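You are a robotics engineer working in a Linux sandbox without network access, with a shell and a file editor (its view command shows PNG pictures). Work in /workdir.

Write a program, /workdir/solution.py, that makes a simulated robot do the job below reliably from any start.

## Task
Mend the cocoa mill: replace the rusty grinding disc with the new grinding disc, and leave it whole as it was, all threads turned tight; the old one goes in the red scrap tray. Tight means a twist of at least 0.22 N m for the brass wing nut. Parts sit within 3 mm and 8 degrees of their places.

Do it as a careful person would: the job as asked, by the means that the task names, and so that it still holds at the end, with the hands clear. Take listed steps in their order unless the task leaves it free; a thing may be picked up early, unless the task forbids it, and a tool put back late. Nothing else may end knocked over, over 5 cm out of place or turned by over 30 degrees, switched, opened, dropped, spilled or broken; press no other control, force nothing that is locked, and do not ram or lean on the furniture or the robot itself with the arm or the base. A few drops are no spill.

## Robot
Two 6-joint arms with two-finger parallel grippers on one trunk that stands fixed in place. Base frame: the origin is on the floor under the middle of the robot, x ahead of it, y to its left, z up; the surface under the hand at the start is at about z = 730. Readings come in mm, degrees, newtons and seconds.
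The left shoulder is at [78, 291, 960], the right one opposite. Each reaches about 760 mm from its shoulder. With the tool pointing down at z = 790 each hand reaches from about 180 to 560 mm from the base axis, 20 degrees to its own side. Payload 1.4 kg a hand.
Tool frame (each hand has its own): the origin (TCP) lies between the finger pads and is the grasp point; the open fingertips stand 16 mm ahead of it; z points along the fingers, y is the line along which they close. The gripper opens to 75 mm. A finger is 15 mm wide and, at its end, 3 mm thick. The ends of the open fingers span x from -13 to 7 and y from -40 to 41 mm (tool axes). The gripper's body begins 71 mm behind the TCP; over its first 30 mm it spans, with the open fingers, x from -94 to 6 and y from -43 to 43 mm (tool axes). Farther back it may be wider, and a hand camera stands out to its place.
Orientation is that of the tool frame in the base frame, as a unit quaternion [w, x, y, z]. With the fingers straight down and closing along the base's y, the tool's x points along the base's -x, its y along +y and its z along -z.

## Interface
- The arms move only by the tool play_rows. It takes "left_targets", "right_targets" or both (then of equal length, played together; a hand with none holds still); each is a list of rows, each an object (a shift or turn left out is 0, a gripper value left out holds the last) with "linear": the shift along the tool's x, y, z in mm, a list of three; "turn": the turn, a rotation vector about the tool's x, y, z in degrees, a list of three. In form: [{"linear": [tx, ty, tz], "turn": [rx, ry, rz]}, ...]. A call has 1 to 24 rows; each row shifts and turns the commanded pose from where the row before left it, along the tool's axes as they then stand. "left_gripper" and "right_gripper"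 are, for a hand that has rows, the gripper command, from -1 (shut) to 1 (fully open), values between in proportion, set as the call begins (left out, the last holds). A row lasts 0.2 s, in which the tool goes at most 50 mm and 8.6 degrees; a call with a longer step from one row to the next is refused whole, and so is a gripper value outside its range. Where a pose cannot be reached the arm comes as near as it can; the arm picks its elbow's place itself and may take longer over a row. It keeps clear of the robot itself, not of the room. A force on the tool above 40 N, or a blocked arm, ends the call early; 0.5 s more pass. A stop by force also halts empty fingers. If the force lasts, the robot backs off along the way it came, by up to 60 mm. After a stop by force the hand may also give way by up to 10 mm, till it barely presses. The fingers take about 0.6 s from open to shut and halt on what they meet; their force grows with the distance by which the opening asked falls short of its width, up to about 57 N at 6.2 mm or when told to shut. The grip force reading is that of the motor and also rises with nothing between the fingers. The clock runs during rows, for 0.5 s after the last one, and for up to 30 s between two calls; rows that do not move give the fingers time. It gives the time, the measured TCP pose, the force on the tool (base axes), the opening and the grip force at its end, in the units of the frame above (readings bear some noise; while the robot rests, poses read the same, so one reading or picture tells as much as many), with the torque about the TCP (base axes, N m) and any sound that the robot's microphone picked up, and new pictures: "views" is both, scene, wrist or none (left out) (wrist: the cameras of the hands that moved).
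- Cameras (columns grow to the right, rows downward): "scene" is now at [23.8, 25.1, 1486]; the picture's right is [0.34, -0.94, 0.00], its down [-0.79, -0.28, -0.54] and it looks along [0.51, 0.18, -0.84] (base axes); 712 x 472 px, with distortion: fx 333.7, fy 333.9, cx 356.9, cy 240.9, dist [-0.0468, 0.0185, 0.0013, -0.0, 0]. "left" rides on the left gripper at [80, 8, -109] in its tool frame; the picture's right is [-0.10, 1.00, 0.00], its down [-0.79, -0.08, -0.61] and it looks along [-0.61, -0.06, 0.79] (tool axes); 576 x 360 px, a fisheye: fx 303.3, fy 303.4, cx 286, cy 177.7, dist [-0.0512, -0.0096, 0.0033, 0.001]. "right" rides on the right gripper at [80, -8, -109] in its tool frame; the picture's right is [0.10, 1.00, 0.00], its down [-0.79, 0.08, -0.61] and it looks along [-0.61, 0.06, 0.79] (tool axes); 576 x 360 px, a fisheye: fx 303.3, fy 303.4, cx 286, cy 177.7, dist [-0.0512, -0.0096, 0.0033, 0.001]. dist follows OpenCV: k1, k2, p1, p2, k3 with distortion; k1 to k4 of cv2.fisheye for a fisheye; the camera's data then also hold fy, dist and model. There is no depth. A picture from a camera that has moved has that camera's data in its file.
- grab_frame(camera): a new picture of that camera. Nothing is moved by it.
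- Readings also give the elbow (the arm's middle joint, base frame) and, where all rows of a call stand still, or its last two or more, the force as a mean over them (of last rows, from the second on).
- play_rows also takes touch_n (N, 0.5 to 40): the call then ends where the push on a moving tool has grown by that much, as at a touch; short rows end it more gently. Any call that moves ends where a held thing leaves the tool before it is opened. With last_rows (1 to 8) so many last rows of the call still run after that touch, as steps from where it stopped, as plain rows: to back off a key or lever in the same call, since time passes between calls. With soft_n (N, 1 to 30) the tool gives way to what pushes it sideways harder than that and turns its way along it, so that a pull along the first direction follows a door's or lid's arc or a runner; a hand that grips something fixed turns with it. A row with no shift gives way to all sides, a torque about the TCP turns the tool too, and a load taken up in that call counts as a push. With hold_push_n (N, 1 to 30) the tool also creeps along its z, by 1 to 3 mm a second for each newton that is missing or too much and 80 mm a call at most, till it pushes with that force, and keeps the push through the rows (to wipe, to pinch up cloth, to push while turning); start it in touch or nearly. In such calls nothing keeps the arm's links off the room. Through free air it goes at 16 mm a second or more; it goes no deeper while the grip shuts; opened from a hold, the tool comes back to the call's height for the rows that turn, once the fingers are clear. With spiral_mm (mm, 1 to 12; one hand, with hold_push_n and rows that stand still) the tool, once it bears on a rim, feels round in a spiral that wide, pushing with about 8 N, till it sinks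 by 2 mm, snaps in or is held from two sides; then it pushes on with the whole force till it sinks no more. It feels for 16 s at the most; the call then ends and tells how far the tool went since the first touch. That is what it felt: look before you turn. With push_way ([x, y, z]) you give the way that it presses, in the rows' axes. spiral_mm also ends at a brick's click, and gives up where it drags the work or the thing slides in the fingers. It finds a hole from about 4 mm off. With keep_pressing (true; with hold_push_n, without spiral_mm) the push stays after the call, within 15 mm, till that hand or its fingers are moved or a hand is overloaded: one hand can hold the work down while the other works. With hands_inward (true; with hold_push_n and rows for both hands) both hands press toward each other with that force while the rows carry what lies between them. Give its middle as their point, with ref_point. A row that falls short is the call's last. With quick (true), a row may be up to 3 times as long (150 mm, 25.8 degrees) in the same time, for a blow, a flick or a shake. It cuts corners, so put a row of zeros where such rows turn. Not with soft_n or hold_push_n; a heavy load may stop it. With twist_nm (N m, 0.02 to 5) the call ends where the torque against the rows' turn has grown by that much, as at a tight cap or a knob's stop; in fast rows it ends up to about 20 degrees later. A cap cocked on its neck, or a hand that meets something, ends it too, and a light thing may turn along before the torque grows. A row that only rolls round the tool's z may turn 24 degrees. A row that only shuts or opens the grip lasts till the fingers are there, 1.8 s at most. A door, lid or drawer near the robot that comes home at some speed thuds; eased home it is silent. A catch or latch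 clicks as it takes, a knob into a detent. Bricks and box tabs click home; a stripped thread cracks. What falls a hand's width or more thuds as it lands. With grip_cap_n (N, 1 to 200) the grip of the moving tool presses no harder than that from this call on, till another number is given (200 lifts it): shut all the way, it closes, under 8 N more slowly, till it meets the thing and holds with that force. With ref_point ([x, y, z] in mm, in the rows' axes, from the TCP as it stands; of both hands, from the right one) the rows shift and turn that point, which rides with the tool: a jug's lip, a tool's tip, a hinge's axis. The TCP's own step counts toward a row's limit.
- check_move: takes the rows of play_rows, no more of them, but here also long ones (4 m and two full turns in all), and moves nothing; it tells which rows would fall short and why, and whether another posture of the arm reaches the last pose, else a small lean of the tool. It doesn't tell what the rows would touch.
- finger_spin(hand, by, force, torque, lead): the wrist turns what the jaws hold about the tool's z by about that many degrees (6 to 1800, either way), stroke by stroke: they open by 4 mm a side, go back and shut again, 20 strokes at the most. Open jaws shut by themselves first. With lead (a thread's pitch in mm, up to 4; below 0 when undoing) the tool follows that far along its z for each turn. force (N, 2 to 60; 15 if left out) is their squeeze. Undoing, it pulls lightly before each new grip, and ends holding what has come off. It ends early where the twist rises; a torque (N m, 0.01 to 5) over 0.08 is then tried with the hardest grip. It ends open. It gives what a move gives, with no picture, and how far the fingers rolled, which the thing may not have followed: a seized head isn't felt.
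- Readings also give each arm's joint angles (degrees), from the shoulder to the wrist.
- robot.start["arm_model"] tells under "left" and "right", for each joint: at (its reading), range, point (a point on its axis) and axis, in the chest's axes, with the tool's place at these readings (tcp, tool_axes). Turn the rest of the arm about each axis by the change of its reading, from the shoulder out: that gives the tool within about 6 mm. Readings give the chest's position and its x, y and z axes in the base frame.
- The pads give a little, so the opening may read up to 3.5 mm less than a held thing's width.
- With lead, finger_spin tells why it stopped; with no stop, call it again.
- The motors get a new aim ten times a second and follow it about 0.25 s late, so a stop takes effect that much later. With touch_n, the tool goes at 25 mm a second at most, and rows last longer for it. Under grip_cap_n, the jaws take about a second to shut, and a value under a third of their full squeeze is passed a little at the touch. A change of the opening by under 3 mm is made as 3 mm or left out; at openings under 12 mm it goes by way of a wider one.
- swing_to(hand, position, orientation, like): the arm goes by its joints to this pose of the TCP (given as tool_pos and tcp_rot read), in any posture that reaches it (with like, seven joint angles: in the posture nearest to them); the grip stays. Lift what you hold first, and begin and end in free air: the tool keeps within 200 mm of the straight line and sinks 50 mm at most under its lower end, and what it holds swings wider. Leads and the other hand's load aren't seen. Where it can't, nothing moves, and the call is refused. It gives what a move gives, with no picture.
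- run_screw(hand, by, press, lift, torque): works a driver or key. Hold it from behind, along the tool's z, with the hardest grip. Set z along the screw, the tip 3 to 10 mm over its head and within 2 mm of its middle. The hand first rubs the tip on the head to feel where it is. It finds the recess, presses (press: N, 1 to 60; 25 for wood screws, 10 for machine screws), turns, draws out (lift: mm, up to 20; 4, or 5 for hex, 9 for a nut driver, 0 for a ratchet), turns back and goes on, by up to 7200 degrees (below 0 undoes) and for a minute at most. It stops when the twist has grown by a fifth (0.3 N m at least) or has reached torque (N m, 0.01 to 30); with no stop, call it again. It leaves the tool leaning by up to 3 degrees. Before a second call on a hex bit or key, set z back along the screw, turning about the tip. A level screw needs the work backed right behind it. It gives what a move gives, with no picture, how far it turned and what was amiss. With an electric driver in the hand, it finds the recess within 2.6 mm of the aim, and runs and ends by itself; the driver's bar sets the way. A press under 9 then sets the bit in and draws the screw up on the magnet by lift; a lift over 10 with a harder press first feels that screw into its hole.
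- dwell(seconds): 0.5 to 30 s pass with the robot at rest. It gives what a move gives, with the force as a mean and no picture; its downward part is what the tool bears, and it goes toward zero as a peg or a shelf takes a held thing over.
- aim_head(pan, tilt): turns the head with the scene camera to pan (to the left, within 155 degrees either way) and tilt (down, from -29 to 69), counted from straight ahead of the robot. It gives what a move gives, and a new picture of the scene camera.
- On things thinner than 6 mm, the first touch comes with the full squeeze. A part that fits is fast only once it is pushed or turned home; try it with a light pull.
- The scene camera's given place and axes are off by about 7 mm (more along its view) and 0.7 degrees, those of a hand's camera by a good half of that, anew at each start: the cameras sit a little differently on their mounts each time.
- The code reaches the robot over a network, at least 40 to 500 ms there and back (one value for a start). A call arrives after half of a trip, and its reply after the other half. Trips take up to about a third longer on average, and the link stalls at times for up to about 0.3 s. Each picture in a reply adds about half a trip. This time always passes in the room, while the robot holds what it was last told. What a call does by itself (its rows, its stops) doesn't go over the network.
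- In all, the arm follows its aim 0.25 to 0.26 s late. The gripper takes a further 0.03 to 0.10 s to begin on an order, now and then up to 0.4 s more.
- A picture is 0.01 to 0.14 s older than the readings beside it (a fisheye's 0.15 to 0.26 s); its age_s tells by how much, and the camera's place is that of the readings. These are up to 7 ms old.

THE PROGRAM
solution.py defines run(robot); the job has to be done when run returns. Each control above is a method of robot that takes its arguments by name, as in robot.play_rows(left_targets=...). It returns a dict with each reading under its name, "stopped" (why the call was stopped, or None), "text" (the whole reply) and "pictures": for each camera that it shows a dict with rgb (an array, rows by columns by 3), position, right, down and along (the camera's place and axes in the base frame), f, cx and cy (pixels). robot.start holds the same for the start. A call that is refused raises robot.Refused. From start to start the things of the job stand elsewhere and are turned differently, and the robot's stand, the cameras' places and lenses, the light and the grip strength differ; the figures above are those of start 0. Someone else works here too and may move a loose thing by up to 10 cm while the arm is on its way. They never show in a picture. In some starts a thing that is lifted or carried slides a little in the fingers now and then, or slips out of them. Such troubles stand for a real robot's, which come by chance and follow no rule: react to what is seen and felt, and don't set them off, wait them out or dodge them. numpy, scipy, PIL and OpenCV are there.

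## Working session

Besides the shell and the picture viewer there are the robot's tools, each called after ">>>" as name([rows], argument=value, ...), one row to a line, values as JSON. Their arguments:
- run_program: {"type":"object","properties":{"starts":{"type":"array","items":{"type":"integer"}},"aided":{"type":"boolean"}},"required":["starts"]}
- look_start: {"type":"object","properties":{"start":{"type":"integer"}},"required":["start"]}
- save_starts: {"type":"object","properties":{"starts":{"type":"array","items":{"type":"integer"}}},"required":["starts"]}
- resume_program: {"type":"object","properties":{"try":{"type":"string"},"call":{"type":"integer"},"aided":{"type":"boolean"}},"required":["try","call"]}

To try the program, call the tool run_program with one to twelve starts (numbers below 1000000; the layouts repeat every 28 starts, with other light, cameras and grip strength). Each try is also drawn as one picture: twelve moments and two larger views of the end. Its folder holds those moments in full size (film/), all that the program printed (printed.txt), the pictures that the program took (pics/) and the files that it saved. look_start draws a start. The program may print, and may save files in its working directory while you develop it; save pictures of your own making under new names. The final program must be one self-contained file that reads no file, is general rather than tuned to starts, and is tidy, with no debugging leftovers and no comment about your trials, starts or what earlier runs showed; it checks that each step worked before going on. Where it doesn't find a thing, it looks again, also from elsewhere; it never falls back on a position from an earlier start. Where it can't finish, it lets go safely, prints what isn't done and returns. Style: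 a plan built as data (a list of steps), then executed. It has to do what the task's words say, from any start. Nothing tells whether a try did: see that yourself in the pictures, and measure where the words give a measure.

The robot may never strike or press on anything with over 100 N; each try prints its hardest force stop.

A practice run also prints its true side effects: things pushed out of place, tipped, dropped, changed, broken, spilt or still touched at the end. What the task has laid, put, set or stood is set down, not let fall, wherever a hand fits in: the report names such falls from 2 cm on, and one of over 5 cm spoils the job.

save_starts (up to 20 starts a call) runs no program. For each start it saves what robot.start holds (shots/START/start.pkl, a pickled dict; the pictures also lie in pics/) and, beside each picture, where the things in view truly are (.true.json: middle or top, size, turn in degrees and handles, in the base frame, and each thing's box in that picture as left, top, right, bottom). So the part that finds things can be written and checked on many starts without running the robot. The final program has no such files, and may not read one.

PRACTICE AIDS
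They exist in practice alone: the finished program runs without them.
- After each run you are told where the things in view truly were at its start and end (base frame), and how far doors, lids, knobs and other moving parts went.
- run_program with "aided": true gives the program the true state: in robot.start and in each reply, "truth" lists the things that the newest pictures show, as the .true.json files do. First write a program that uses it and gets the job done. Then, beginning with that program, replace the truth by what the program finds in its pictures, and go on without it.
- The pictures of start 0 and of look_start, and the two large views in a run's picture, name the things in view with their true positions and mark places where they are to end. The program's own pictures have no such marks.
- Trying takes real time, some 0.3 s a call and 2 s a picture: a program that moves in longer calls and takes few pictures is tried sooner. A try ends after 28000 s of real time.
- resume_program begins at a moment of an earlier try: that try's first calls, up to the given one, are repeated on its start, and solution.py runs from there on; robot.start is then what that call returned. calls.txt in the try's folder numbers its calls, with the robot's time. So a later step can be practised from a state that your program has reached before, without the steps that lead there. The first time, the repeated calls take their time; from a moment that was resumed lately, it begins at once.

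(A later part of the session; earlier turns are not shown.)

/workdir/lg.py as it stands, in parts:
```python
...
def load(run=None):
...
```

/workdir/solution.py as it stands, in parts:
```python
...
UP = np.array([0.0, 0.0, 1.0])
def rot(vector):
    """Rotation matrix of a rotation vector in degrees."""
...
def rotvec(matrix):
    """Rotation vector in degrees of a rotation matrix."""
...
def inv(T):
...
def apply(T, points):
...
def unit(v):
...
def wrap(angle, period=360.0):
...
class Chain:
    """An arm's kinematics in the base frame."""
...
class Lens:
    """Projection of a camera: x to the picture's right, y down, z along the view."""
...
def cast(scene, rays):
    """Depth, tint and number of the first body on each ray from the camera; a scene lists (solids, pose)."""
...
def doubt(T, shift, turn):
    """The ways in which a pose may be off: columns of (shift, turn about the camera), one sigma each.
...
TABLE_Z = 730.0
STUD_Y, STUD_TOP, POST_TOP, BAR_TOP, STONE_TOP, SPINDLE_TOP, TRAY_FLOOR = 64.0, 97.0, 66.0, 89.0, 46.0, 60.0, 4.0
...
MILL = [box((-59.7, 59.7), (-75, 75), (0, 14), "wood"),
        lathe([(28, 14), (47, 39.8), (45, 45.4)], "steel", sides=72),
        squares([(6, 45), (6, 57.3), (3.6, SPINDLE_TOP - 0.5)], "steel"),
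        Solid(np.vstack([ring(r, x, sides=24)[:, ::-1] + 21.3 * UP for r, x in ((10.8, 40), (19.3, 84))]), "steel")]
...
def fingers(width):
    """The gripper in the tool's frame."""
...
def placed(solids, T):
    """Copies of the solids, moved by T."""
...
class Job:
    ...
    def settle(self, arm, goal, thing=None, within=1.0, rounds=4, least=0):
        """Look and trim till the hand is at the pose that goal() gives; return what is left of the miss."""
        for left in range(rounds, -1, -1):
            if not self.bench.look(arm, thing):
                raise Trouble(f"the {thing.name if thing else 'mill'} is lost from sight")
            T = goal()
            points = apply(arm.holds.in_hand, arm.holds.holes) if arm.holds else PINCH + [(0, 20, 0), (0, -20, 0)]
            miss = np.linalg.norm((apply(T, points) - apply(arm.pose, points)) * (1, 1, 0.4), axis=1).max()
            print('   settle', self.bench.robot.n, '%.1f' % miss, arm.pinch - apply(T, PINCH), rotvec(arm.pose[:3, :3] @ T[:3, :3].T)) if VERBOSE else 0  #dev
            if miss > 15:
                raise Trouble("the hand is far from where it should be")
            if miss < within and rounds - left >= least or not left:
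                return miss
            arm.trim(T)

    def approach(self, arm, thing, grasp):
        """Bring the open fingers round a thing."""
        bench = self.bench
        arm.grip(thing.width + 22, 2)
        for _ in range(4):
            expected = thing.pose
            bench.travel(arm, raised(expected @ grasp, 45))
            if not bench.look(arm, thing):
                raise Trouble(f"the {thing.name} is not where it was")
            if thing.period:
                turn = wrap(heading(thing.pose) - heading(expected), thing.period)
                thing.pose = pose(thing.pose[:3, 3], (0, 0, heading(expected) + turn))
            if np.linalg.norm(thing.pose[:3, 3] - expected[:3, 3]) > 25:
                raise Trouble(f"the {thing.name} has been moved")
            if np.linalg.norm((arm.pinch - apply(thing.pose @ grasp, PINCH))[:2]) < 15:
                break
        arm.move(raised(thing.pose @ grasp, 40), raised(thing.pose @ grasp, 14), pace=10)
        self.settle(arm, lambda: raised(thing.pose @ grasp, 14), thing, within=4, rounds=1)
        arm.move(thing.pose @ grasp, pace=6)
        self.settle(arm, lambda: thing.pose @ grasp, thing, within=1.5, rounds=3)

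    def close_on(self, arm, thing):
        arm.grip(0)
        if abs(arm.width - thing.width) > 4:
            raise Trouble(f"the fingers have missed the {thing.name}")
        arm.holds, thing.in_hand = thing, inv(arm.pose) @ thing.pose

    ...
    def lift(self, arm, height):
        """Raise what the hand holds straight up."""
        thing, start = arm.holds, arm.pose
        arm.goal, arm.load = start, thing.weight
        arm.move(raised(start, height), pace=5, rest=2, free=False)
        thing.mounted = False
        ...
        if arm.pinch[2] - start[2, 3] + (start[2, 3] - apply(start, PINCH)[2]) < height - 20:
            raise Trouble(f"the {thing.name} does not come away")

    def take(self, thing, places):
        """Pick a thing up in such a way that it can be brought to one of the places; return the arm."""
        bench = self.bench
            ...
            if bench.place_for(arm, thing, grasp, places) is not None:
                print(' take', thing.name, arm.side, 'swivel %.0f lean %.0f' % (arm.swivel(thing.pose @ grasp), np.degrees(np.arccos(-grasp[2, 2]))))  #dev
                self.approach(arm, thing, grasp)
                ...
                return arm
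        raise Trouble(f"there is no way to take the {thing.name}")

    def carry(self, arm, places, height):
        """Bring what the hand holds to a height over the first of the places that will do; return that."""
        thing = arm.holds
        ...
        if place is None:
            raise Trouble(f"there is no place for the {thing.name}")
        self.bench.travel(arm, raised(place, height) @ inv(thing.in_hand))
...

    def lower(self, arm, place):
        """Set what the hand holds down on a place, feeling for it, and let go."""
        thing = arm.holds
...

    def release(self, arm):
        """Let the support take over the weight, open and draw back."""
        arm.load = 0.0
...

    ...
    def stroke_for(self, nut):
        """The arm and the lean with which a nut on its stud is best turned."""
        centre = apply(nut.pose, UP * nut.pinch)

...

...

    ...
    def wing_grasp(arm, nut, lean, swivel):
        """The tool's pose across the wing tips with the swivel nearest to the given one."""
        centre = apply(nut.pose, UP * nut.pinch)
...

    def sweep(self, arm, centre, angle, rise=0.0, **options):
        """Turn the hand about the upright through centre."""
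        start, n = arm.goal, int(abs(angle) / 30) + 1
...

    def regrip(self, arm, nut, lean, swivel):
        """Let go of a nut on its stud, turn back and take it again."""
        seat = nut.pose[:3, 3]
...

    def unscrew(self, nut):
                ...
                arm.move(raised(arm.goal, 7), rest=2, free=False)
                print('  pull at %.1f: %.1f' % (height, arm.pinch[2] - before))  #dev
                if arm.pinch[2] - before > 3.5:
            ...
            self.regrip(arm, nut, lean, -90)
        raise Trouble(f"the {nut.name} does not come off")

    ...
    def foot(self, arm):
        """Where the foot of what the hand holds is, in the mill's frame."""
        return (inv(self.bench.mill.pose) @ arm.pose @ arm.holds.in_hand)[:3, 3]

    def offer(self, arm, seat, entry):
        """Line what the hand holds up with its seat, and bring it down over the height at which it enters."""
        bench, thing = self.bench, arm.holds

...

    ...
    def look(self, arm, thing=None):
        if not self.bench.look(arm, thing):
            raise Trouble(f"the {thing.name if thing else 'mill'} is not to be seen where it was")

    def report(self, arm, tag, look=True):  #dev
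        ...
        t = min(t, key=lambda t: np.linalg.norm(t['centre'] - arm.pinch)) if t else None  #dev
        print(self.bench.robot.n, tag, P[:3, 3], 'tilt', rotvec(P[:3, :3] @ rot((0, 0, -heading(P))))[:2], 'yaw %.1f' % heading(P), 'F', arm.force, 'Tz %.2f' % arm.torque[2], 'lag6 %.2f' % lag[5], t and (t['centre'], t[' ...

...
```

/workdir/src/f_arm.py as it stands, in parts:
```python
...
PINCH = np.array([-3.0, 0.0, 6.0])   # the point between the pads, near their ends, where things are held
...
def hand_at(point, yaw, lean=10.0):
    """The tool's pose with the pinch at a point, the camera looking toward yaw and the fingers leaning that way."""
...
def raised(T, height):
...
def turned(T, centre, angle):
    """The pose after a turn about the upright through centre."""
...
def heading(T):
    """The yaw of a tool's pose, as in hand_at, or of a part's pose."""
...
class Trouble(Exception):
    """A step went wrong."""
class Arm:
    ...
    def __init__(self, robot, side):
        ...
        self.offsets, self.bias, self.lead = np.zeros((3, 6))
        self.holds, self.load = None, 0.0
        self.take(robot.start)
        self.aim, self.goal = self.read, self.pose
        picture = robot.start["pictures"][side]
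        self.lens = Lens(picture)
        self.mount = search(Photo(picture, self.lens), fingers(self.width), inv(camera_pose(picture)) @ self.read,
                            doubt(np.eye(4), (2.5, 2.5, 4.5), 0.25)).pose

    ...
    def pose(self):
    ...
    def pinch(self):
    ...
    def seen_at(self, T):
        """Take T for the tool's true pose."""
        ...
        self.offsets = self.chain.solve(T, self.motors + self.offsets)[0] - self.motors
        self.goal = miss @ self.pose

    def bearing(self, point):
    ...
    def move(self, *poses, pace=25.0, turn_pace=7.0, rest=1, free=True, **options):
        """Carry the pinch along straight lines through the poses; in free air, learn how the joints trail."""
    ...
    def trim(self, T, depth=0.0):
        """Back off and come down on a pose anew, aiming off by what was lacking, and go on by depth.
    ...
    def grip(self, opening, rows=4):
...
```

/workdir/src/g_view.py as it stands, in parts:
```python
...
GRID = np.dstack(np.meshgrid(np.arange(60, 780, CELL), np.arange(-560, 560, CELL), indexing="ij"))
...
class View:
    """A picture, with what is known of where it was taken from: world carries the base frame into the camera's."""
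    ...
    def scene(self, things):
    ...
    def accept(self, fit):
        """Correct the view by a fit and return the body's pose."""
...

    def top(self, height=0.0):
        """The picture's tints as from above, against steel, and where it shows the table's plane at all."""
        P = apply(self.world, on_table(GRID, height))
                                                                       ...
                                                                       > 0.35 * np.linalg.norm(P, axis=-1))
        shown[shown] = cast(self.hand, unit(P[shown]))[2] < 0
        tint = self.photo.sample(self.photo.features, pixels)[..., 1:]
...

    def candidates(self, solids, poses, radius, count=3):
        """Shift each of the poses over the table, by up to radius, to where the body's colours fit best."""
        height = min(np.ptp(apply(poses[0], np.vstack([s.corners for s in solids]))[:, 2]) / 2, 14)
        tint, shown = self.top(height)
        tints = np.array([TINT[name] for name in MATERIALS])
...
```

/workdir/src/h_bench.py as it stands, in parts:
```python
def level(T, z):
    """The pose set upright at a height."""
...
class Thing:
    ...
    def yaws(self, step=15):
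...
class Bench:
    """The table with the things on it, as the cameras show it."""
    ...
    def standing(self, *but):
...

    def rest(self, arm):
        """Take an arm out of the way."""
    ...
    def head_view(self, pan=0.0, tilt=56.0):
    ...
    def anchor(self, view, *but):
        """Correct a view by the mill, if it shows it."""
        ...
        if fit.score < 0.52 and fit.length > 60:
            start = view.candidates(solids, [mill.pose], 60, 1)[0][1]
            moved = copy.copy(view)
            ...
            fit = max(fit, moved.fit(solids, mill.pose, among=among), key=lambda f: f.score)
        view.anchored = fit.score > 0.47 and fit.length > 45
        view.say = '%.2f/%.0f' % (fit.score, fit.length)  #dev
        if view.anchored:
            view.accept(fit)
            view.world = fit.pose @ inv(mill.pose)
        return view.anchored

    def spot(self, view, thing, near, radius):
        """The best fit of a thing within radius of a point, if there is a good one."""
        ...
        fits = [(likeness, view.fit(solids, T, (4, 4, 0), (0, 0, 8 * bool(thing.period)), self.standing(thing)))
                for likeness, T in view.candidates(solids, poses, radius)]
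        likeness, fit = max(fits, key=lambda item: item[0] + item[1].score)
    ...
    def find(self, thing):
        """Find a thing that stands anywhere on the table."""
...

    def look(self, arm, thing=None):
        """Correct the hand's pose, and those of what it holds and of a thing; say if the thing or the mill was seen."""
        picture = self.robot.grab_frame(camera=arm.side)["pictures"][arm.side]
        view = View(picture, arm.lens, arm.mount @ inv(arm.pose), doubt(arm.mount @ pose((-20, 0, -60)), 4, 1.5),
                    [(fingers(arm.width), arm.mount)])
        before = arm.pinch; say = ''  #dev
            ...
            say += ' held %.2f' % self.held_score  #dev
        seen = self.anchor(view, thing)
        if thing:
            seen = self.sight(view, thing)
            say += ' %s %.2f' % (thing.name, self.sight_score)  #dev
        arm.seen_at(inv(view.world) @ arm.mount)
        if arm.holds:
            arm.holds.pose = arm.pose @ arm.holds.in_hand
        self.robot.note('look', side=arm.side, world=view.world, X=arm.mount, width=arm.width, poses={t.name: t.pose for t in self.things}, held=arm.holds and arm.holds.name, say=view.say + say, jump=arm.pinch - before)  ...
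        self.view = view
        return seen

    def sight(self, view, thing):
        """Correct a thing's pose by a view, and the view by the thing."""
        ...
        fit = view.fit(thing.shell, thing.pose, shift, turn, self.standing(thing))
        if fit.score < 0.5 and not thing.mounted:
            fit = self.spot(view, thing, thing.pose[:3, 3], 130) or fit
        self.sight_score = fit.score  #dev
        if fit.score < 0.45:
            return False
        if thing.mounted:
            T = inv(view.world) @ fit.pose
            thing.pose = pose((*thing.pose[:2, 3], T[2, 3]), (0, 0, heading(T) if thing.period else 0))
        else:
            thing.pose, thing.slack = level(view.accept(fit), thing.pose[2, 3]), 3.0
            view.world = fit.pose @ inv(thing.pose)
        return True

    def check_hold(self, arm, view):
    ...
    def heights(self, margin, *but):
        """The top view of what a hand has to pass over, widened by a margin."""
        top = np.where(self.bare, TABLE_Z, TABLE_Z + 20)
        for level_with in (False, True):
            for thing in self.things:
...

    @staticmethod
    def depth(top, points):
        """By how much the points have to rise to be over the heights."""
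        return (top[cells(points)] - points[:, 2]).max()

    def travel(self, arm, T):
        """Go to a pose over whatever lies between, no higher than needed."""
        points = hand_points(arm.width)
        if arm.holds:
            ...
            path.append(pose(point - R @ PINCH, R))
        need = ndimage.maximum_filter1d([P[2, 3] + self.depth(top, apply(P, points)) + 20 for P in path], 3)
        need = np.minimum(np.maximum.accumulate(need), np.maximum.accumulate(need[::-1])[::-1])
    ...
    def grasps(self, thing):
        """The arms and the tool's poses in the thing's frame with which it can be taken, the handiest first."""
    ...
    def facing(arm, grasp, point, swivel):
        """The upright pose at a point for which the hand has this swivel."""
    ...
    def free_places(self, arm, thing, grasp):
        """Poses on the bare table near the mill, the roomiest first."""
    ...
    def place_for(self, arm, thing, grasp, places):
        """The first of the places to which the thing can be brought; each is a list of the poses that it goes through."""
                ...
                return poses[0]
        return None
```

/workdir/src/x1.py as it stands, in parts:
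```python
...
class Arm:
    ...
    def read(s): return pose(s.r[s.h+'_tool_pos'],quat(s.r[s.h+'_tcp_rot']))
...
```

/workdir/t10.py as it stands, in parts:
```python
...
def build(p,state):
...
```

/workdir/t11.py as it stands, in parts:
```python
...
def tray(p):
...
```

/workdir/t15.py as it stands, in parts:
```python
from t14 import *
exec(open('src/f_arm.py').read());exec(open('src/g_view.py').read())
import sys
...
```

```bash
cd /workdir && cp -r src tmp/src_v1 && python3 - <<'E'
def sub(f,*pairs):
    s=open(f).read()
    for a,b in pairs:
        assert s.count(a)==1,(f,a,s.count(a))
        s=s.replace(a,b)
    open(f,'w').write(s)
sub('src/f_arm.py',
("        self.holds, self.load = None, 0.0\n","        self.holds, self.load = None, 0.0\n        self.checked = None     # the pose at which a picture last showed where the hand is\n        self.idle_twists = []   # what the wrist's torque read while it turned a loose nut\n"),
("        self.goal = miss @ self.pose\n",'''        self.goal, self.checked = miss @ self.pose, T

    def unsure(self):
        """A measure of how far the pose may be off; it grows with the way since the last picture."""
        if self.checked is None:
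            return 1.8
        way = inv(self.checked) @ self.pose
        return min(1.0, 0.5 + np.linalg.norm(way[:3, 3]) / 200 + np.linalg.norm(rotvec(way[:3, :3])) / 200)
'''))
sub('src/g_view.py',
('''    def top(self, height=0.0):
        """The picture's tints as from above, against steel, and where it shows the table's plane at all."""''','''    def top(self, height=0.0, among=()):
        """The picture's tints as from above, against steel, and where neither the hand nor a known thing hides them."""'''),
("cast(self.hand, unit(P[shown]))","cast(self.scene(among), unit(P[shown]))"),
("def candidates(self, solids, poses, radius, count=3):","def candidates(self, solids, poses, radius, among=(), count=3):"),
("self.top(height)","self.top(height, among)"))
sub('src/h_bench.py',
("view.candidates(solids, [mill.pose], 60, 1)","view.candidates(solids, [mill.pose], 60, count=1)"),
("view.candidates(solids, poses, radius)]","view.candidates(solids, poses, radius, self.standing(thing))]"),
('''        view = View(picture, arm.lens, arm.mount @ inv(arm.pose), doubt(arm.mount @ pose((-20, 0, -60)), 4, 1.5),
                    [(fingers(arm.width), arm.mount)])''','''        ways = arm.unsure() * doubt(arm.mount @ pose((-20, 0, -60)), 4, 1.5)
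        view = View(picture, arm.lens, arm.mount @ inv(arm.pose), ways, [(fingers(arm.width), arm.mount)])'''),
('''        seen = self.anchor(view, thing)
        if thing:
            seen = self.sight(view, thing)
            say += ' %s %.2f' % (thing.name, self.sight_score)  #dev
        arm.seen_at(inv(view.world) @ arm.mount)
''','''        anchored = self.anchor(view, thing)
        seen = self.sight(view, thing) if thing else anchored
        say += ' %s %.2f' % (thing.name, self.sight_score) if thing else ''  #dev
        if anchored or seen:
            arm.seen_at(inv(view.world) @ arm.mount)
'''),
("        self.view = view\n",""),
('''        view.anchored = fit.score > 0.47 and fit.length > 45
        view.say = '%.2f/%.0f' % (fit.score, fit.length)  #dev
        if view.anchored:
            view.accept(fit)
            view.world = fit.pose @ inv(mill.pose)
        return view.anchored
''','''        view.say = '%.2f/%.0f' % (fit.score, fit.length)  #dev
        if fit.score < 0.45 or fit.length < 45:
            return False
        view.accept(fit)
        view.world = fit.pose @ inv(mill.pose)
        return True
'''),
('''        if fit.score < 0.5 and not thing.mounted:
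            fit = self.spot(view, thing, thing.pose[:3, 3], 130) or fit
        self.sight_score = fit.score  #dev
        if fit.score < 0.45:
''','''        if fit.score < 0.45:
            if thing.mounted:
                fits = [view.fit(thing.shell, thing.pose @ pose(turn=(0, 0, yaw)), (0.3, 0.3, 3), turn,
                                 self.standing(thing)) for yaw in thing.yaws(45)]
            else:
                fits = [self.spot(view, thing, thing.pose[:3, 3], 130) or fit]
            fit = max(fit, *fits, key=lambda f: f.score)
        self.sight_score = fit.score  #dev
        if fit.score < 0.4:
'''),
("        top = np.where(self.bare, TABLE_Z, TABLE_Z + 20)\n",'''        top = np.where(self.bare, TABLE_Z, TABLE_Z + 22)
        backdrop = ~np.logical_or.accumulate(self.bare[::-1])[::-1] & (GRID[..., 0] > self.mill.pose[0, 3] + 150)
        top[backdrop & self.bare.any(0)] = TABLE_Z + 270
'''),
("+ 20 for P in path]","+ 25 for P in path]"),
('''        return None
''','''        return None

    def route(self, thing, places):
        """An arm and a grasp with which a thing can be brought to one of the places, if there are any."""
        for arm, grasp in self.grasps(thing):
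            if self.place_for(arm, thing, grasp, places) is not None:
                return arm, grasp
        return None

    def shared_places(self, arm, thing, grasp):
        """Free places, those first that both arms reach with ease."""
        def reach(poses):
            return max(440, *(np.linalg.norm(poses[0][:2, 3] - each.chain.base[:2]) for each in self.arms))

        return sorted(self.free_places(arm, thing, grasp), key=reach)
'''))
E
cat > src/i_job.py <<'E'


TWIST = 0.33    # N m beyond the wrist's own friction to which the nuts are turned; the task asks for 0.22


class Hands:
    """Ways of handling the things on the bench."""

    def __init__(self, bench):
        self.bench = bench

    def look(self, arm, thing=None):
        if not self.bench.look(arm, thing):
            raise Trouble(f"the {thing.name if thing else 'mill'} is not to be seen where it was")

    def foot(self, arm):
        """Where the foot of what the hand holds is, in the mill's frame."""
        return (inv(self.bench.mill.pose) @ arm.pose @ arm.holds.in_hand)[:3, 3]

    def settle(self, arm, goal, thing=None, within=1.0, rounds=4, least=0):
        """Look and trim till the hand is at the pose that goal() gives."""
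        for done in range(rounds + 1):
            self.look(arm, thing)
            T = goal()
            points = apply(arm.holds.in_hand, arm.holds.holes) if arm.holds else PINCH + [(0, 20, 0), (0, -20, 0)]
            miss = np.linalg.norm((apply(T, points) - apply(arm.pose, points)) * (1, 1, 0.4), axis=1).max()
            print('   settle', self.bench.robot.n, '%.1f' % miss, arm.pinch - apply(T, PINCH), rotvec(arm.pose[:3, :3] @ T[:3, :3].T)) if VERBOSE else 0  #dev
            if miss > 15:
                raise Trouble("the hand is far from where it should be")
            if (miss < within and done >= least) or done == rounds:
                return
            arm.trim(T)

    def approach(self, arm, thing, grasp):
        """Bring the open fingers round a thing."""
        arm.grip(thing.width + 22, 2)
        for _ in range(4):
            expected = thing.pose
            self.bench.travel(arm, raised(expected @ grasp, 45))
            self.look(arm, thing)
            turn = wrap(heading(thing.pose) - heading(expected), thing.period) if thing.period else 0
            thing.pose = pose(thing.pose[:3, 3], (0, 0, heading(expected) + turn))
            if np.linalg.norm(thing.pose[:3, 3] - expected[:3, 3]) > 25 or abs(turn) > 20:
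                raise Trouble(f"the {thing.name} has been moved")
            if np.linalg.norm((arm.pinch - apply(thing.pose @ grasp, PINCH))[:2]) < 15:
                break
        arm.move(raised(thing.pose @ grasp, 40), raised(thing.pose @ grasp, 14), pace=10)
        self.settle(arm, lambda: raised(thing.pose @ grasp, 14), thing, within=4, rounds=1)
        arm.move(thing.pose @ grasp, pace=4, rest=2)
        self.settle(arm, lambda: thing.pose @ grasp, thing, within=1.5, rounds=3)

    def close_on(self, arm, thing):
        arm.grip(0)
        if abs(arm.width - thing.width) > 4:
            raise Trouble(f"the fingers have missed the {thing.name}")
        arm.holds, thing.in_hand = thing, inv(arm.pose) @ thing.pose

    def let_go(self, arm):
        thing = arm.holds
        T = arm.pose @ thing.in_hand
        thing.pose = pose(thing.pose[:3, 3], (0, 0, heading(T))) if thing.mounted else T
        arm.holds, thing.in_hand, arm.load = None, None, 0.0
        arm.grip(thing.width + 22)

    def release(self, arm):
        """Let the support take over the weight, open and draw back."""
        arm.load = 0.0
        arm.move(raised(arm.pose, -1), free=False)
        self.let_go(arm)
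        arm.move(raised(arm.goal, 45), pace=10)

    def lift(self, arm, height):
        """Raise what the hand holds straight up."""
        thing, start = arm.holds, arm.pose
        arm.goal, arm.load, thing.mounted = start, thing.weight, False
        arm.move(raised(start, height), pace=5, rest=2, free=False)
        if arm.miss[2] < -20:
            raise Trouble(f"the {thing.name} does not come away")
        self.bench.look(arm)

    def take(self, thing, places):
        """Pick a thing up in such a way that it can be brought to one of the places; return the arm."""
        bench = self.bench
        bench.head_view()
        route = bench.route(thing, places)
        way = route or bench.route(thing, bench.shared_places)
        if way is None:
            raise Trouble(f"there is no way to take the {thing.name}")
        arm, grasp = way
        print(' take', thing.name, arm.side, 'swivel %.0f lean %.0f' % (arm.swivel(thing.pose @ grasp), np.degrees(np.arccos(-grasp[2, 2]))), thing.pose[:3, 3])  #dev
        self.approach(arm, thing, grasp)
        self.close_on(arm, thing)
        self.lift(arm, 45 if thing.mounted else 25)
        if route is None:
            self.lower(arm, self.carry(arm, bench.shared_places, 35))
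            raise Trouble(f"the {thing.name} had to be set down for a better grasp")
        return arm

    def carry(self, arm, places, height):
        """Bring what the hand holds to a height over the first of the places that will do; return that."""
        thing = arm.holds
        place = self.bench.place_for(arm, thing, inv(thing.in_hand), places)
        if place is None:
            raise Trouble(f"there is no place for the {thing.name}")
        self.bench.travel(arm, raised(place, height) @ inv(thing.in_hand))
        return place

    def press_down(self, arm, farthest, step=4.0, lag=4.5):
        """Go down in steps till the hand stays behind, as it does when something bears it."""
        before = arm.miss[2]
        for _ in range(int(farthest / step)):
            arm.move(raised(arm.goal, -step), pace=3, free=False)
            if arm.miss[2] - before > lag:
                return
        raise Trouble(f"nothing bears the {arm.holds.name}")

    def lower(self, arm, place):
        """Set what the hand holds down on a place, feeling for it, and let go."""
        thing = arm.holds
        self.bench.look(arm)
        arm.move(raised(place, 25) @ inv(thing.in_hand), raised(place, 10) @ inv(thing.in_hand), pace=6, free=False)
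        self.press_down(arm, 40)
        print(' lowered', thing.name, (arm.pose @ thing.in_hand)[:3, 3] - place[:3, 3], arm.miss)  #dev
        if (arm.pose @ thing.in_hand)[2, 3] > place[2, 3] + 11:
            self.bench.bare[np.linalg.norm(GRID - place[:2, 3], axis=-1) < 40] = False
            raise Trouble(f"something lies where the {thing.name} was to go")
        self.release(arm)
        thing.pose, thing.slack = level(thing.pose, place[2, 3]), 4.0
        self.look(arm, thing)

    def set_aside(self, arm):
        self.lower(arm, self.carry(arm, self.bench.free_places, 35))

    def offer(self, arm, seat, entry):
        """Line what the hand holds up with its seat, and bring it down over the height at which it enters."""
        thing = arm.holds

        def at(height):
            return raised(seat, TABLE_Z + height - seat[2, 3]) @ inv(thing.in_hand)

        if self.foot(arm)[2] > entry + 30:
            self.look(arm)
            height = max(entry + 15, STUD_TOP - 10)
            arm.move(raised(at(height), arm.pose[2, 3] - at(height)[2, 3]), at(height), pace=6)
        self.look(arm)
        arm.move(at(entry + 12), at(entry + 5), pace=4, rest=2)
        self.settle(arm, lambda: at(entry + 5), within=0.9, rounds=5, least=1)
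        arm.trim(at(entry + 5), 13)
        self.look(arm)
        self.report(arm, 'offered', False)  #dev

    def leave(self, arm, seat):
        """Let go of a part that is on its seat, and see that it stays there."""
        thing = arm.holds
        thing.pose, thing.mounted = seat, True
        self.release(arm)
        self.look(arm, thing)

    def report(self, arm, tag, look=True):  #dev
        if look: self.bench.look(arm)  #dev
        P = inv(self.bench.mill.pose) @ arm.pose @ arm.holds.in_hand  #dev
        print(' ', self.bench.robot.n, tag, P[:3, 3], 'tilt', rotvec(P[:3, :3] @ rot((0, 0, -heading(P))))[:2], 'yaw %.1f' % heading(P), 'F', arm.force, 'Tz %.2f' % arm.torque[2])  #dev

    # Wing nuts

    def stroke_for(self, nut):
        """The arm and the lean with which a nut on its stud is best turned."""
        centre = apply(nut.pose, UP * nut.pinch)

        def merit(arm, lean):
            poses = [hand_at(centre + UP * 8, arm.bearing(centre) + swivel, lean) for swivel in (-90, 0, 90)]
            distance = np.linalg.norm(centre[:2] - arm.chain.base[:2])
            return min(10, *map(arm.room, poses)) - abs(lean - 10) / 10 - distance / 100

        return max(itertools.product(self.bench.arms, (5, 10, 15, 20)), key=lambda option: merit(*option))

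    @staticmethod
    def wing_grasp(arm, nut, lean, swivel):
        """The tool's pose across the wing tips with the swivel nearest to the given one."""
        centre = apply(nut.pose, UP * nut.pinch)
        yaw = arm.bearing(centre) + swivel
        return hand_at(centre, yaw + wrap(heading(nut.pose) - yaw, 180), lean)

    @staticmethod
    def sweep(arm, centre, angle, rise=0.0, **options):
        """Turn the hand about the upright through centre."""
        start, n = arm.goal, int(abs(angle) / 30) + 1
        arm.move(*[raised(turned(start, centre, angle * t), rise * t) for t in np.arange(1, n + 1) / n], **options)

    def seize(self, nut):
        """Take a nut on its stud by the wing tips; return the arm and its lean."""
        arm, lean = self.stroke_for(nut)
        for other in self.bench.arms:
            if other is not arm:
                self.bench.rest(other)
        self.approach(arm, nut, inv(nut.pose) @ self.wing_grasp(arm, nut, lean, 0))
        self.close_on(arm, nut)
        return arm, lean

    def regrip(self, arm, nut, lean, swivel):
        """Let go of a nut on its stud, turn back and take it again."""
        self.let_go(arm)
        arm.goal = arm.pose
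        swivel = arm.swivel(self.wing_grasp(arm, nut, lean, np.sign(swivel) * 10))
        self.sweep(arm, nut.pose[:3, 3], swivel - arm.swivel(arm.goal), 2, turn_pace=15, quick=True, rest=2)
        self.settle(arm, lambda: self.wing_grasp(arm, nut, lean, swivel), nut, within=2, rounds=2)
        self.close_on(arm, nut)
        arm.goal = self.wing_grasp(arm, nut, lean, swivel)

    def on_thread(self, arm):
        """Try by a light pull whether the thread holds the nut in the hand."""
        arm.goal, before = arm.pose, arm.pinch[2]
        arm.move(raised(arm.goal, 8), rest=2, free=False)
        print('  pull at %.1f: %.1f' % (self.foot(arm)[2], arm.pinch[2] - before))  #dev
        if arm.pinch[2] - before > 3.5:
            return False
        arm.move(raised(arm.goal, -8), free=False)
        return True

    def unscrew(self, nut):
        """Turn a nut off its stud and set it aside."""
        self.bench.head_view()
        arm, lean = self.seize(nut)
        for _ in range(24):
            self.sweep(arm, nut.pose[:3, 3], max(0, 90 - arm.swivel(arm.goal)), 0.6, free=False)
            if nut.pose[2, 3] - TABLE_Z > STUD_TOP - 3.5 and not self.on_thread(arm):
                self.lift(arm, 20)
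                return self.set_aside(arm)
            self.regrip(arm, nut, lean, -90)
        raise Trouble(f"the {nut.name} does not come off")

    def screw_on(self, nut):
        """Turn a nut on its stud till it is tight; the wrist's own friction is what it reads while the nut runs free."""
        arm, lean = self.seize(nut)
        for _ in range(24):
            gently, confirmed = True, 0
            while arm.swivel(arm.goal) > -88:
                angle = 2 if gently else min(45, arm.swivel(arm.goal) + 90)
                try:
                    self.sweep(arm, nut.pose[:3, 3], -angle, turn_pace=3.5, free=False,
                               **({} if gently else {"twist_nm": 0.15}))
                except Trouble as stop:
                    print('  stop', self.bench.robot.n, '%.2f' % arm.torque[2], str(stop)[:90])  #dev
                    if gently:
                        raise
                    gently = True
                    continue
                if nut.width - arm.width > 4:
                    raise Trouble(f"the fingers have slipped on the {nut.name}")
                if not gently and arm.torque[2] < 0.25:
                    arm.idle_twists.append(arm.torque[2])
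                twist = arm.torque[2] - np.median([0.12, *arm.idle_twists])
                print('  twist %.2f at %.1f' % (twist, arm.swivel(arm.pose))) if twist > 0.08 else 0  #dev
                if twist > TWIST and confirmed:
                    print('  tight', '%.2f' % np.median([0.12, *arm.idle_twists]), nut.pose[2, 3] - TABLE_Z)  #dev
                    self.release(arm)
                    return self.look(arm, nut)
                gently, confirmed = twist > 0.08, twist > TWIST - 0.07
            self.regrip(arm, nut, lean, 90)
        raise Trouble(f"the {nut.name} does not get tight")

    def clear(self, arm):
        """After a mishap: set down what the hand still holds, open it and draw back."""
        thing = arm.holds
        if thing:
            arm.grip(0, 3)
            if abs(arm.width - thing.width) > 4:
                self.let_go(arm)
            elif thing.mounted:
                self.release(arm)
            else:
                self.lift(arm, 15)
                self.set_aside(arm)
        if arm.width < 45:
            arm.grip(60)
        self.bench.rest(arm)


class Job:
    """The steps of mending the mill. Each takes up from whatever state a mishap has left."""

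    def __init__(self, robot):
        self.bench = Bench(robot)
        self.hands = Hands(self.bench)

    def survey(self):
        bench = self.bench
        seats = {bench.old: (0, STONE_TOP), bench.bridge: (0, POST_TOP),
                 bench.nuts[0]: (STUD_Y, BAR_TOP), bench.nuts[1]: (-STUD_Y, BAR_TOP)}
        if bench.mill.pose is None:
            bench.mill.shell = sum((placed(part.solids, pose((0, *seat))) for part, seat in seats.items()), MILL)
            bench.find(bench.mill)
        for part, seat in seats.items():
            part.pose, part.mounted = bench.at(*seat), True
        bench.find(bench.tray)
        bench.find(bench.new)

    def take_off_nut(self, number):
        if self.bench.nuts[number].mounted:
            self.hands.unscrew(self.bench.nuts[number])

    def take_off_bridge(self):
        if self.bench.bridge.mounted:
            self.hands.set_aside(self.hands.take(self.bench.bridge, self.bench.free_places))

    def scrap_old_disc(self):
        bench, hands = self.bench, self.hands

        def in_tray(arm, thing, grasp):
            point = bench.tray.pose[:3, 3] + UP * TRAY_FLOOR
            return [[bench.facing(arm, grasp, point, swivel)] for swivel in (0, -30, 30, -60, 60)]

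        if not bench.scrapped():
            arm = hands.take(bench.old, in_tray)
            hands.carry(arm, in_tray, 60)
            hands.look(arm, bench.tray)
            hands.carry(arm, in_tray, 45)
            hands.look(arm, bench.tray)
            hands.lower(arm, hands.carry(arm, in_tray, 40))
        if not bench.scrapped():
            raise Trouble("the rusty disc is not in the tray")

    def fit_new_disc(self):
        """The square hole cannot be seen from above, so the disc is turned on the spindle's tip till it drops."""
        bench, hands, disc = self.bench, self.hands, self.bench.new
        centre = bench.at(0, STONE_TOP)[:3, 3]

        def on_spindle(arm, thing, grasp):
            return [[bench.facing(arm, grasp, centre, swivel) for swivel in (50, 0, -52)]]

        if bench.seated(disc, STONE_TOP):
            return
        arm = hands.take(disc, on_spindle)
        seat = hands.carry(arm, on_spindle, STUD_TOP + 18 - STONE_TOP)
        for _ in range(7):
            hands.offer(arm, seat, SPINDLE_TOP)
            arm.load = 0.0
            while (hands.foot(arm)[2] > SPINDLE_TOP - 5 and np.linalg.norm(hands.foot(arm)[:2]) < 2.2
                   and arm.swivel(arm.goal) > -50):
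                hands.sweep(arm, centre, -4, turn_pace=1.5, free=False)
            hands.report(arm, 'turned')  #dev
            if hands.foot(arm)[2] <= SPINDLE_TOP - 5:
                arm.goal = arm.pose
                hands.press_down(arm, 36, 6, 8)
                hands.look(arm)
                hands.report(arm, 'home', False)  #dev
                if hands.foot(arm)[2] < STONE_TOP + 3:
                    return hands.leave(arm, seat)
            swivel = arm.swivel(arm.pose)
            arm.goal, arm.load = arm.pose, disc.weight
            arm.move(raised(arm.goal, SPINDLE_TOP + 14 - hands.foot(arm)[2]), pace=5, free=False)
            seat = bench.facing(arm, inv(disc.in_hand), centre, min(swivel + 6, 50) if swivel > -45 else 50)
            hands.sweep(arm, centre, wrap(heading(seat @ inv(disc.in_hand)) - heading(arm.goal)), free=False)
        raise Trouble("the new disc does not go onto the spindle")

    def fit_bridge(self):
        bench, hands, bridge = self.bench, self.hands, self.bench.bridge

        def on_posts(arm, thing, grasp):
            return [[bench.at(0, POST_TOP, yaw)] for yaw in (0, 180)]

        if bench.seated(bridge, POST_TOP):
            return
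        arm = hands.take(bridge, on_posts)
        seat = hands.carry(arm, on_posts, STUD_TOP + 25 - POST_TOP)
        for _ in range(6):
            hands.offer(arm, seat, STUD_TOP)
            if hands.foot(arm)[2] < STUD_TOP - 2.5:
                hands.press_down(arm, 56, 7, 10)
                hands.look(arm)
                hands.report(arm, 'home', False)  #dev
                if hands.foot(arm)[2] < POST_TOP + 2.5:
                    return hands.leave(arm, seat)
            arm.goal = arm.pose
            arm.move(raised(arm.goal, STUD_TOP + 14 - hands.foot(arm)[2]), pace=5, free=False)
        raise Trouble("the bridge does not go onto the studs")

    def start_nut(self, nut, y):
        bench, hands = self.bench, self.hands
        tip = bench.at(y, STUD_TOP)[:3, 3]

        def on_stud(arm, thing, grasp):
            return [[bench.facing(arm, grasp, tip, swivel) for swivel in (90, 0, -90)]]

        arm = hands.take(nut, on_stud)
        seat = hands.carry(arm, on_stud, 32)
        for _ in range(6):
            hands.offer(arm, seat, STUD_TOP)
            if np.linalg.norm(hands.foot(arm)[:2] - (0, y)) < 2.2:
                hands.sweep(arm, tip, -180, turn_pace=5, free=False)
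                if hands.on_thread(arm):
                    return hands.leave(arm, raised(seat, -1))
            arm.goal = arm.pose
            arm.move(raised(arm.goal, 14), pace=5, free=False)
            hands.sweep(arm, tip, 90 - arm.swivel(arm.goal), free=False)
        raise Trouble(f"the {nut.name} does not catch the thread")

    def fit_nut(self, number):
        nut = self.bench.nuts[number]
        if not nut.mounted:
            self.start_nut(nut, (STUD_Y, -STUD_Y)[number])
        self.hands.screw_on(nut)
        if not self.bench.seated(nut, BAR_TOP):
            self.hands.unscrew(nut)
            raise Trouble(f"the {nut.name} got tight above the bridge")

    def stand_clear(self):
        self.bench.head_view()

    def recover(self):
        """Empty the hands, and see anew where the loose things are."""
        for arm in self.bench.arms:
            self.hands.clear(arm)
        if self.bench.mill.pose is not None:
            self.bench.review()
E
cat > src/w_run.py <<'E'


PLAN = [
    ("find the mill, the scrap tray and the new disc", Job.survey),
    ("take off the first wing nut", Job.take_off_nut, 0),
    ("take off the second wing nut", Job.take_off_nut, 1),
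    ("take off the bridge", Job.take_off_bridge),
    ("put the rusty disc in the scrap tray", Job.scrap_old_disc),
    ("put the new disc on the spindle", Job.fit_new_disc),
    ("put the bridge back", Job.fit_bridge),
    ("screw on the first wing nut", Job.fit_nut, 0),
    ("screw on the second wing nut", Job.fit_nut, 1),
    ("check that the first wing nut is still tight", Job.fit_nut, 0),
    ("draw back and look the work over", Job.stand_clear),
]
ATTEMPTS = 6


def succeeds(robot, words, action, *arguments):
    try:
        action(*arguments)
        return True
    except (Trouble, robot.Refused) as trouble:
        print(f"Could not {words}: {trouble}")
        print('   at call', robot.n); _tb.print_exc(limit=-4, file=_sys.stdout) if VERBOSE else 0  #dev
        return False


def run(robot):
    job = Job(robot)
    job, first = resumed(robot, job)  #dev
    for number, (words, step, *arguments) in enumerate(PLAN):
        if number < first: continue  #dev
        snapshot(job, number)  #dev
        if number >= LAST: return  #dev
        for _ in range(ATTEMPTS):
            if succeeds(robot, words, step, job, *arguments):
                break
            if STOP: return snapshot(job, number)  #dev
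            any(succeeds(robot, "get ready again", job.recover) for _ in range(3))
        else:
            print("Not done:", "; ".join(later[0] for later in PLAN[number:]))
            return
    print("The mill is mended.")
E
python3 - <<'E'
s=open('/workdir/src/h_bench.py').read()
s=s.replace('''    def rest(self, arm):''','''    @staticmethod
    def seated(part, height):
        return part.mounted and part.pose[2, 3] < TABLE_Z + height + 2.7

    def scrapped(self):
        return np.abs((inv(self.tray.pose) @ self.old.pose)[:2, 3]).max() < 22

    def rest(self, arm):''',1)
s=s.replace('''    def look(self, arm, thing=None):''','''    def review(self):
        """Find again the loose things that are no longer where they were."""
        view = self.head_view()
        for thing in self.standing(self.mill):
            if not thing.mounted:
                fit = view.fit(thing.shell, thing.pose, (2, 2, 0), (0, 0, 3 * bool(thing.period)), self.standing(thing))
                print('  review', thing.name, '%.2f' % fit.score)  #dev
                if fit.score < 0.45 or abs(thing.pose[2, 3] - TABLE_Z) > TRAY_FLOOR:
                    self.find(thing)

    def look(self, arm, thing=None):''',1)
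open('/workdir/src/h_bench.py','w').write(s)
E
cat > src/y_dev.py <<'E'

import sys as _sys
VERBOSE, STOP, LAST, SNAP = False, False, 99, None
def _state(o):
    return {k:(v.name if isinstance(v,Thing) else v) for k,v in o.__dict__.items() if isinstance(v,(np.ndarray,float,int,bool,str,type(None),Thing)) or k=='idle_twists'}
def snapshot(job,i):
    import pickle
    b=job.bench
    pickle.dump(dict(i=i,bare=b.bare,arms=[_state(a) for a in b.arms],things=[_state(t) for t in b.things]),open('snap_%d.pkl'%b.robot.n,'wb'))
    print('== step',i,PLAN[i][0],'call',b.robot.n)
def resumed(robot,job):
    return restore(robot,SNAP) if SNAP else (job,0)
def restore(robot,path):
    import pickle,os
    s=pickle.load(open(path,'rb'));now=robot.start
    robot.start=pickle.load(open('/workdir/shots/0/start.pkl','rb'));job=Job(robot);robot.start=now;b=job.bench;b.bare=s['bare']
    robot.n=int(path.split('_')[-1][:-4])
    for t,d in zip(b.things,s['things']): t.__dict__.update({k:v for k,v in d.items() if k in('pose','in_hand','mounted','slack','lost')})
    for a,d in zip(b.arms,s['arms']):
        a.__dict__.update(d);a.holds=[t for t in b.things if t.name==d['holds']][0] if d['holds'] else None
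        a.chain=Chain(now,a.side);a.take(now)
        if 'lensdata' in d: a.lens.focal,a.lens.centre,a.lens.dist=d['lensdata'][:2],d['lensdata'][2:4],d['lensdata'][4:];a.lens._rays=None
    return job,s['i']
E
python3 - <<'E'
s=open('/workdir/src/f_arm.py').read()
s=s.replace("        self.lens = Lens(picture)\n","        self.lens = Lens(picture)\n        self.lensdata = np.r_[self.lens.focal, self.lens.centre, self.lens.dist]  #dev\n")
open('/workdir/src/f_arm.py','w').write(s)
s=open('/workdir/src/w_run.py').read()
s=s.replace("    job = Job(robot)\n    job, first = resumed(robot, job)  #dev\n","    if SNAP: job, first = restore(robot, SNAP)  #dev\n    else: first = 0  #dev\n    job = Job(robot)\n").replace("    job = Job(robot)\n","    job = Job(robot)\n")
open('/workdir/src/w_run.py','w').write(s)
E
cat > build.sh <<'E'
# build.sh [settings]: dev build
(cat src/[a-w]_*.py | sed 's/^    job = Job(robot)$/    job = job if SNAP else Job(robot)/'; cat src/y_dev.py; echo "$1"; cat $2 src/z_dev.py) > solution.py; python3 -m py_compile solution.py
E
cat > res.sh <<'E'
# res.sh RUN CALL [settings] [extra file]
d=$(ls -d /workdir/runs/$(printf %03d $1)_*)
sh build.sh "SNAP='$d/snap_$2.pkl'; $3" $4; basename $d
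E
python3 - <<'E'
import pickle,numpy as np
for s in (0,3,5,9):
    p=pickle.load(open(f'/workdir/shots/{s}/start.pkl','rb'))['pictures']['left'];print(s,p['f'],p['fy'],p['cx'],p['cy'],p['dist'])
E
sh res.sh 13 451 'STOP=True'
```

```text
0 303.3 303.4 286.0 177.7 [-0.0512 -0.0096  0.0033  0.001 ]
3 303.3 303.4 286.0 177.7 [-0.0512 -0.0096  0.0033  0.001 ]
5 303.3 303.4 286.0 177.7 [-0.0512 -0.0096  0.0033  0.001 ]
9 303.3 303.4 286.0 177.7 [-0.0512 -0.0096  0.0033  0.001 ]
013_start3
```

>>> resume_program(try="013_start3", call=451, aided=true)

```text
start 3: the program ran to its end; ended at 1832 s after 382 calls; force stops 0; side effects: none; picture: runs/016_start3/film.png
truly, at the start (base frame, mm): new grinding disc middle [547.0, -132.0, 742.0], turned 78.0 degrees; mill bridge middle [390.0, 11.0, 819.0], turned -90.0 degrees; brass wing nut middle [390.0, 75.0, 830.0], turned -90.0 degrees; brass wing nut middle [390.0, -53.0, 830.0], turned -90.0 degrees; rusty grinding disc middle [390.0, 11.0, 788.0], turned -90.0 degrees; red scrap tray top [390.0, 186.0, 734.0], turned -90.0 degrees; pink gift box front wall middle [241.0, -464.0, 731.0], turned to 0.0 degrees (shut 90.0, open 0.0); pink gift box middle [320.0, -464.0, 731.0], turned -90.0 degrees; pink gift box left front ear middle [242.0, -357.0, 731.0], turned to -0.0 degrees (shut 90.0, open 0.0); red scrap tray middle [390.0, 186.0, 741.0], turned -90.0 degrees; pink gift box left outer wall middle [320.0, -352.0, 731.0], turned to -0.0 degrees (shut 90.0, open 0.0); pink gift box right front ear middle [242.0, -571.0, 731.0], turned to -0.0 degrees (shut 90.0, open 0.0); pink gift box back wall middle [400.0, -464.0, 731.0], turned to -0.0 degrees (shut 90.0, open 0.0); pink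 gift box right outer wall middle [320.0, -576.0, 731.0], turned to -0.0 degrees (shut 90.0, open 0.0); pink gift box left wall top middle [320.0, -324.0, 731.0], turned to 0.0 degrees (shut 90.0, open 0.0); pink gift box right wall top middle [320.0, -604.0, 731.0], turned to 0.0 degrees (shut 90.0, open 0.0)
truly, at the end (base frame, mm): new grinding disc middle [390.0, 11.0, 788.0], turned 88.0 degrees; mill bridge middle [390.0, 11.0, 819.0], turned -91.0 degrees; brass wing nut middle [390.0, 75.0, 830.0], turned 11.0 degrees; brass wing nut middle [390.0, -53.0, 830.0], turned -99.0 degrees; rusty grinding disc middle [388.0, 183.0, 746.0], turned -67.0 degrees; red scrap tray top [390.0, 186.0, 734.0], turned -90.0 degrees; pink gift box left front ear middle [242.0, -357.0, 731.0], turned to -0.0 degrees (shut 90.0, open 0.0); pink gift box front wall middle [241.0, -464.0, 731.0], turned to 0.0 degrees (shut 90.0, open 0.0); pink gift box left outer wall middle [320.0, -352.0, 731.0], turned to -0.0 degrees (shut 90.0, open 0.0); pink gift box middle [320.0, -464.0, 731.0], turned -90.0 degrees; pink gift box left wall top middle [320.0, -324.0, 731.0], turned to 0.0 degrees (shut 90.0, open 0.0); pink gift box left inner wall middle [320.0, -296.0, 731.0], turned to 0.0 degrees (shut 90.0, open 0.0); pink gift box left back ear middle [398.0, -357.0, 731.0], turned to 0.0 degrees (shut 90.0, open 0.0); pink gift box back wall middle [400.0, -464.0, 731.0], turned to -0.0 degrees (shut 90.0, open 0.0); quince paste middle [290.0, -219.0, 739.0], turned 174.0 degrees; pink gift box right front ear middle [242.0, -571.0, 731.0], turned to -0.0 degrees (shut 90.0, open 0.0)
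truly, parts that move: pink gift box front wall turns from 90 (shut) to 0 (open) degrees: 0 at the start, 0 to 0 on the way, 0 at the end; pink gift box left front ear turns from 90 (shut) to 0 (open) degrees: -0 at the start, -0 to -0 on the way, -0 at the end; pink gift box left outer wall turns from 90 (shut) to 0 (open) degrees: -0 at the start, -0 to -0 on the way, -0 at the end; pink gift box right front ear turns from 90 (shut) to 0 (open) degrees: -0 at the start, -0 to -0 on the way, -0 at the end; pink gift box back wall turns from 90 (shut) to 0 (open) degrees: -0 at the start, -0 to -0 on the way, -0 at the end; pink gift box right outer wall turns from 90 (shut) to 0 (open) degrees: -0 at the start, -0 to -0 on the way, -0 at the end; pink gift box left wall top turns from 90 (shut) to 0 (open) degrees: 0 at the start, 0 to 0 on the way, 0 at the end; pink gift box right wall top turns from 90 (shut) to 0 (open) degrees: 0 at the start, 0 to 0 on the way, 0 at the end
== step 7 screw on the first wing nut call 451
 take first wing nut left swivel -0 lean 10 [272.2  -5.3 730. ]
  485 offered [-0.5 63.5 98. ] tilt [-1.9  1.6] yaw 55.3 F [ 1.4 -0.9  8.2] Tz -0.02
  pull at 98.6: 1.1
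  stop 620 -0.20 stopped in row 13 (left hand): the torque grew by the amount asked; the commanded pose is 
  stop 622 -0.24 stopped in row 3 (left hand): the torque grew by the amount asked; the commanded pose is n
  stop 624 -0.06 stopped in row 3 (left hand): the torque grew by the amount asked; the commanded pose is n
  twist 0.17 at -41.4
  twist 0.41 at -42.2
  twist 0.46 at -43.5
  tight 0.09 89.99043236690784
== step 8 screw on the second wing nut call 631
 take second wing nut right swivel -1 lean 10 [268.9  71.1 730. ]
  664 offered [ -1.  -63.3  95.6] tilt [0.5 1.4] yaw -53.6 F [1.7 1.4 6.5] Tz 0.08
  pull at 96.5: 0.8
  stop 797 -0.09 stopped in row 14 (right hand): the torque grew by the amount asked; the commanded pose is
  twist 0.21 at -41.2
  twist 0.31 at -42.5
  twist 0.33 at -44.1
  twist 0.40 at -46.1
  tight 0.09 90.13351270797193
== step 9 check that the first wing nut is still tight call 805
  twist 0.21 at -43.0
  twist 0.37 at -44.4
  twist 0.43 at -46.0
  tight 0.09 89.23734239540545
== step 10 draw back and look the work over call 828
The mill is mended.
```

```bash
cd /workdir; cut -c1-170 runs/016_*/printed.txt | head -40
```

```text
== step 7 screw on the first wing nut call 451
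 take first wing nut left swivel -0 lean 10 [272.2  -5.3 730. ]
  485 offered [-0.5 63.5 98. ] tilt [-1.9  1.6] yaw 55.3 F [ 1.4 -0.9  8.2] Tz -0.02
  pull at 98.6: 1.1
  stop 620 -0.20 stopped in row 13 (left hand): the torque grew by the amount asked; the commanded pose is 
  stop 622 -0.24 stopped in row 3 (left hand): the torque grew by the amount asked; the commanded pose is n
  stop 624 -0.06 stopped in row 3 (left hand): the torque grew by the amount asked; the commanded pose is n
  twist 0.17 at -41.4
  twist 0.41 at -42.2
  twist 0.46 at -43.5
  tight 0.09 89.99043236690784
== step 8 screw on the second wing nut call 631
 take second wing nut right swivel -1 lean 10 [268.9  71.1 730. ]
  664 offered [ -1.  -63.3  95.6] tilt [0.5 1.4] yaw -53.6 F [1.7 1.4 6.5] Tz 0.08
  pull at 96.5: 0.8
  stop 797 -0.09 stopped in row 14 (right hand): the torque grew by the amount asked; the commanded pose is
  twist 0.21 at -41.2
  twist 0.31 at -42.5
  twist 0.33 at -44.1
  twist 0.40 at -46.1
  tight 0.09 90.13351270797193
== step 9 check that the first wing nut is still tight call 805
  twist 0.21 at -43.0
  twist 0.37 at -44.4
  twist 0.43 at -46.0
  tight 0.09 89.23734239540545
== step 10 draw back and look the work over call 828
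The mill is mended.
```

```bash
cd /workdir && cat > sub.py <<'E'
def sub(f,*pairs):
    s=open('/workdir/src/'+f).read()
    for a,b in pairs:
        assert s.count(a)==1,(f,a,s.count(a))
        s=s.replace(a,b)
    open('/workdir/src/'+f,'w').write(s)
def cut(f,a,b,new):
    s=open('/workdir/src/'+f).read()
    assert s.count(a)==1,(f,a,s.count(a))
    i=s.index(a);j=s.index(b,i+1) if b else len(s)
    open('/workdir/src/'+f,'w').write(s[:i]+new+s[j:])
E
python3 - <<'E'
from sub import *
cut('i_job.py','    def screw_on(self','    def clear(self','''    @staticmethod
    def twist(arm):
        """The torque on a nut: the reading less the wrist's own friction, which shows while the nut runs free."""
        return arm.torque[2] - np.median([0.12, *arm.idle_twists])

    def tightening_stroke(self, arm, nut):
        """Turn a nut as far as the wrist goes, in small steps where it resists; say if it is tight."""
        wary_until = arm.swivel(arm.pose) - 2
        while arm.swivel(arm.goal) > -88:
            if self.twist(arm) > 0.08 or arm.swivel(arm.pose) > wary_until:
                self.sweep(arm, nut.pose[:3, 3], -1.5, free=False)
            else:
                angle = min(45, arm.swivel(arm.goal) + 90)
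                try:
                    self.sweep(arm, nut.pose[:3, 3], -angle, turn_pace=3.5, free=False, twist_nm=0.15)
                    arm.idle_twists.append(arm.torque[2])
                except Trouble as stop:
                    print('  stop', self.bench.robot.n, '%.2f' % arm.torque[2], str(stop)[:70])  #dev
                    if "torque" not in str(stop):
                        raise
                    wary_until = arm.swivel(arm.pose) - 4
            if nut.width - arm.width > 4:
                raise Trouble(f"the fingers have slipped on the {nut.name}")
            first = self.twist(arm)
            print('  twist %.2f at %.1f' % (first, arm.swivel(arm.pose))) if first > 0.15 else 0  #dev
            if first > TWIST:
                arm.grip(0, 2)
                if first + self.twist(arm) > 2 * TWIST:
                    print(f"The {nut.name} bears a twist of {(first + self.twist(arm)) / 2:.2f} N m.")
                    return True
        return False

    def screw_on(self, nut):
        arm, lean = self.seize(nut)
        for _ in range(24):
            if self.tightening_stroke(arm, nut):
                self.release(arm)
                return self.look(arm, nut)
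            self.regrip(arm, nut, lean, 90)
        raise Trouble(f"the {nut.name} does not get tight")

''')
sub('i_job.py',("TWIST = 0.33 ","TWIST = 0.32 "))
E
sh build.sh; nproc; free -g | head -2
```

```text
2
               total        used        free      shared  buff/cache   available
Mem:               3           0           3           0           0           3
```

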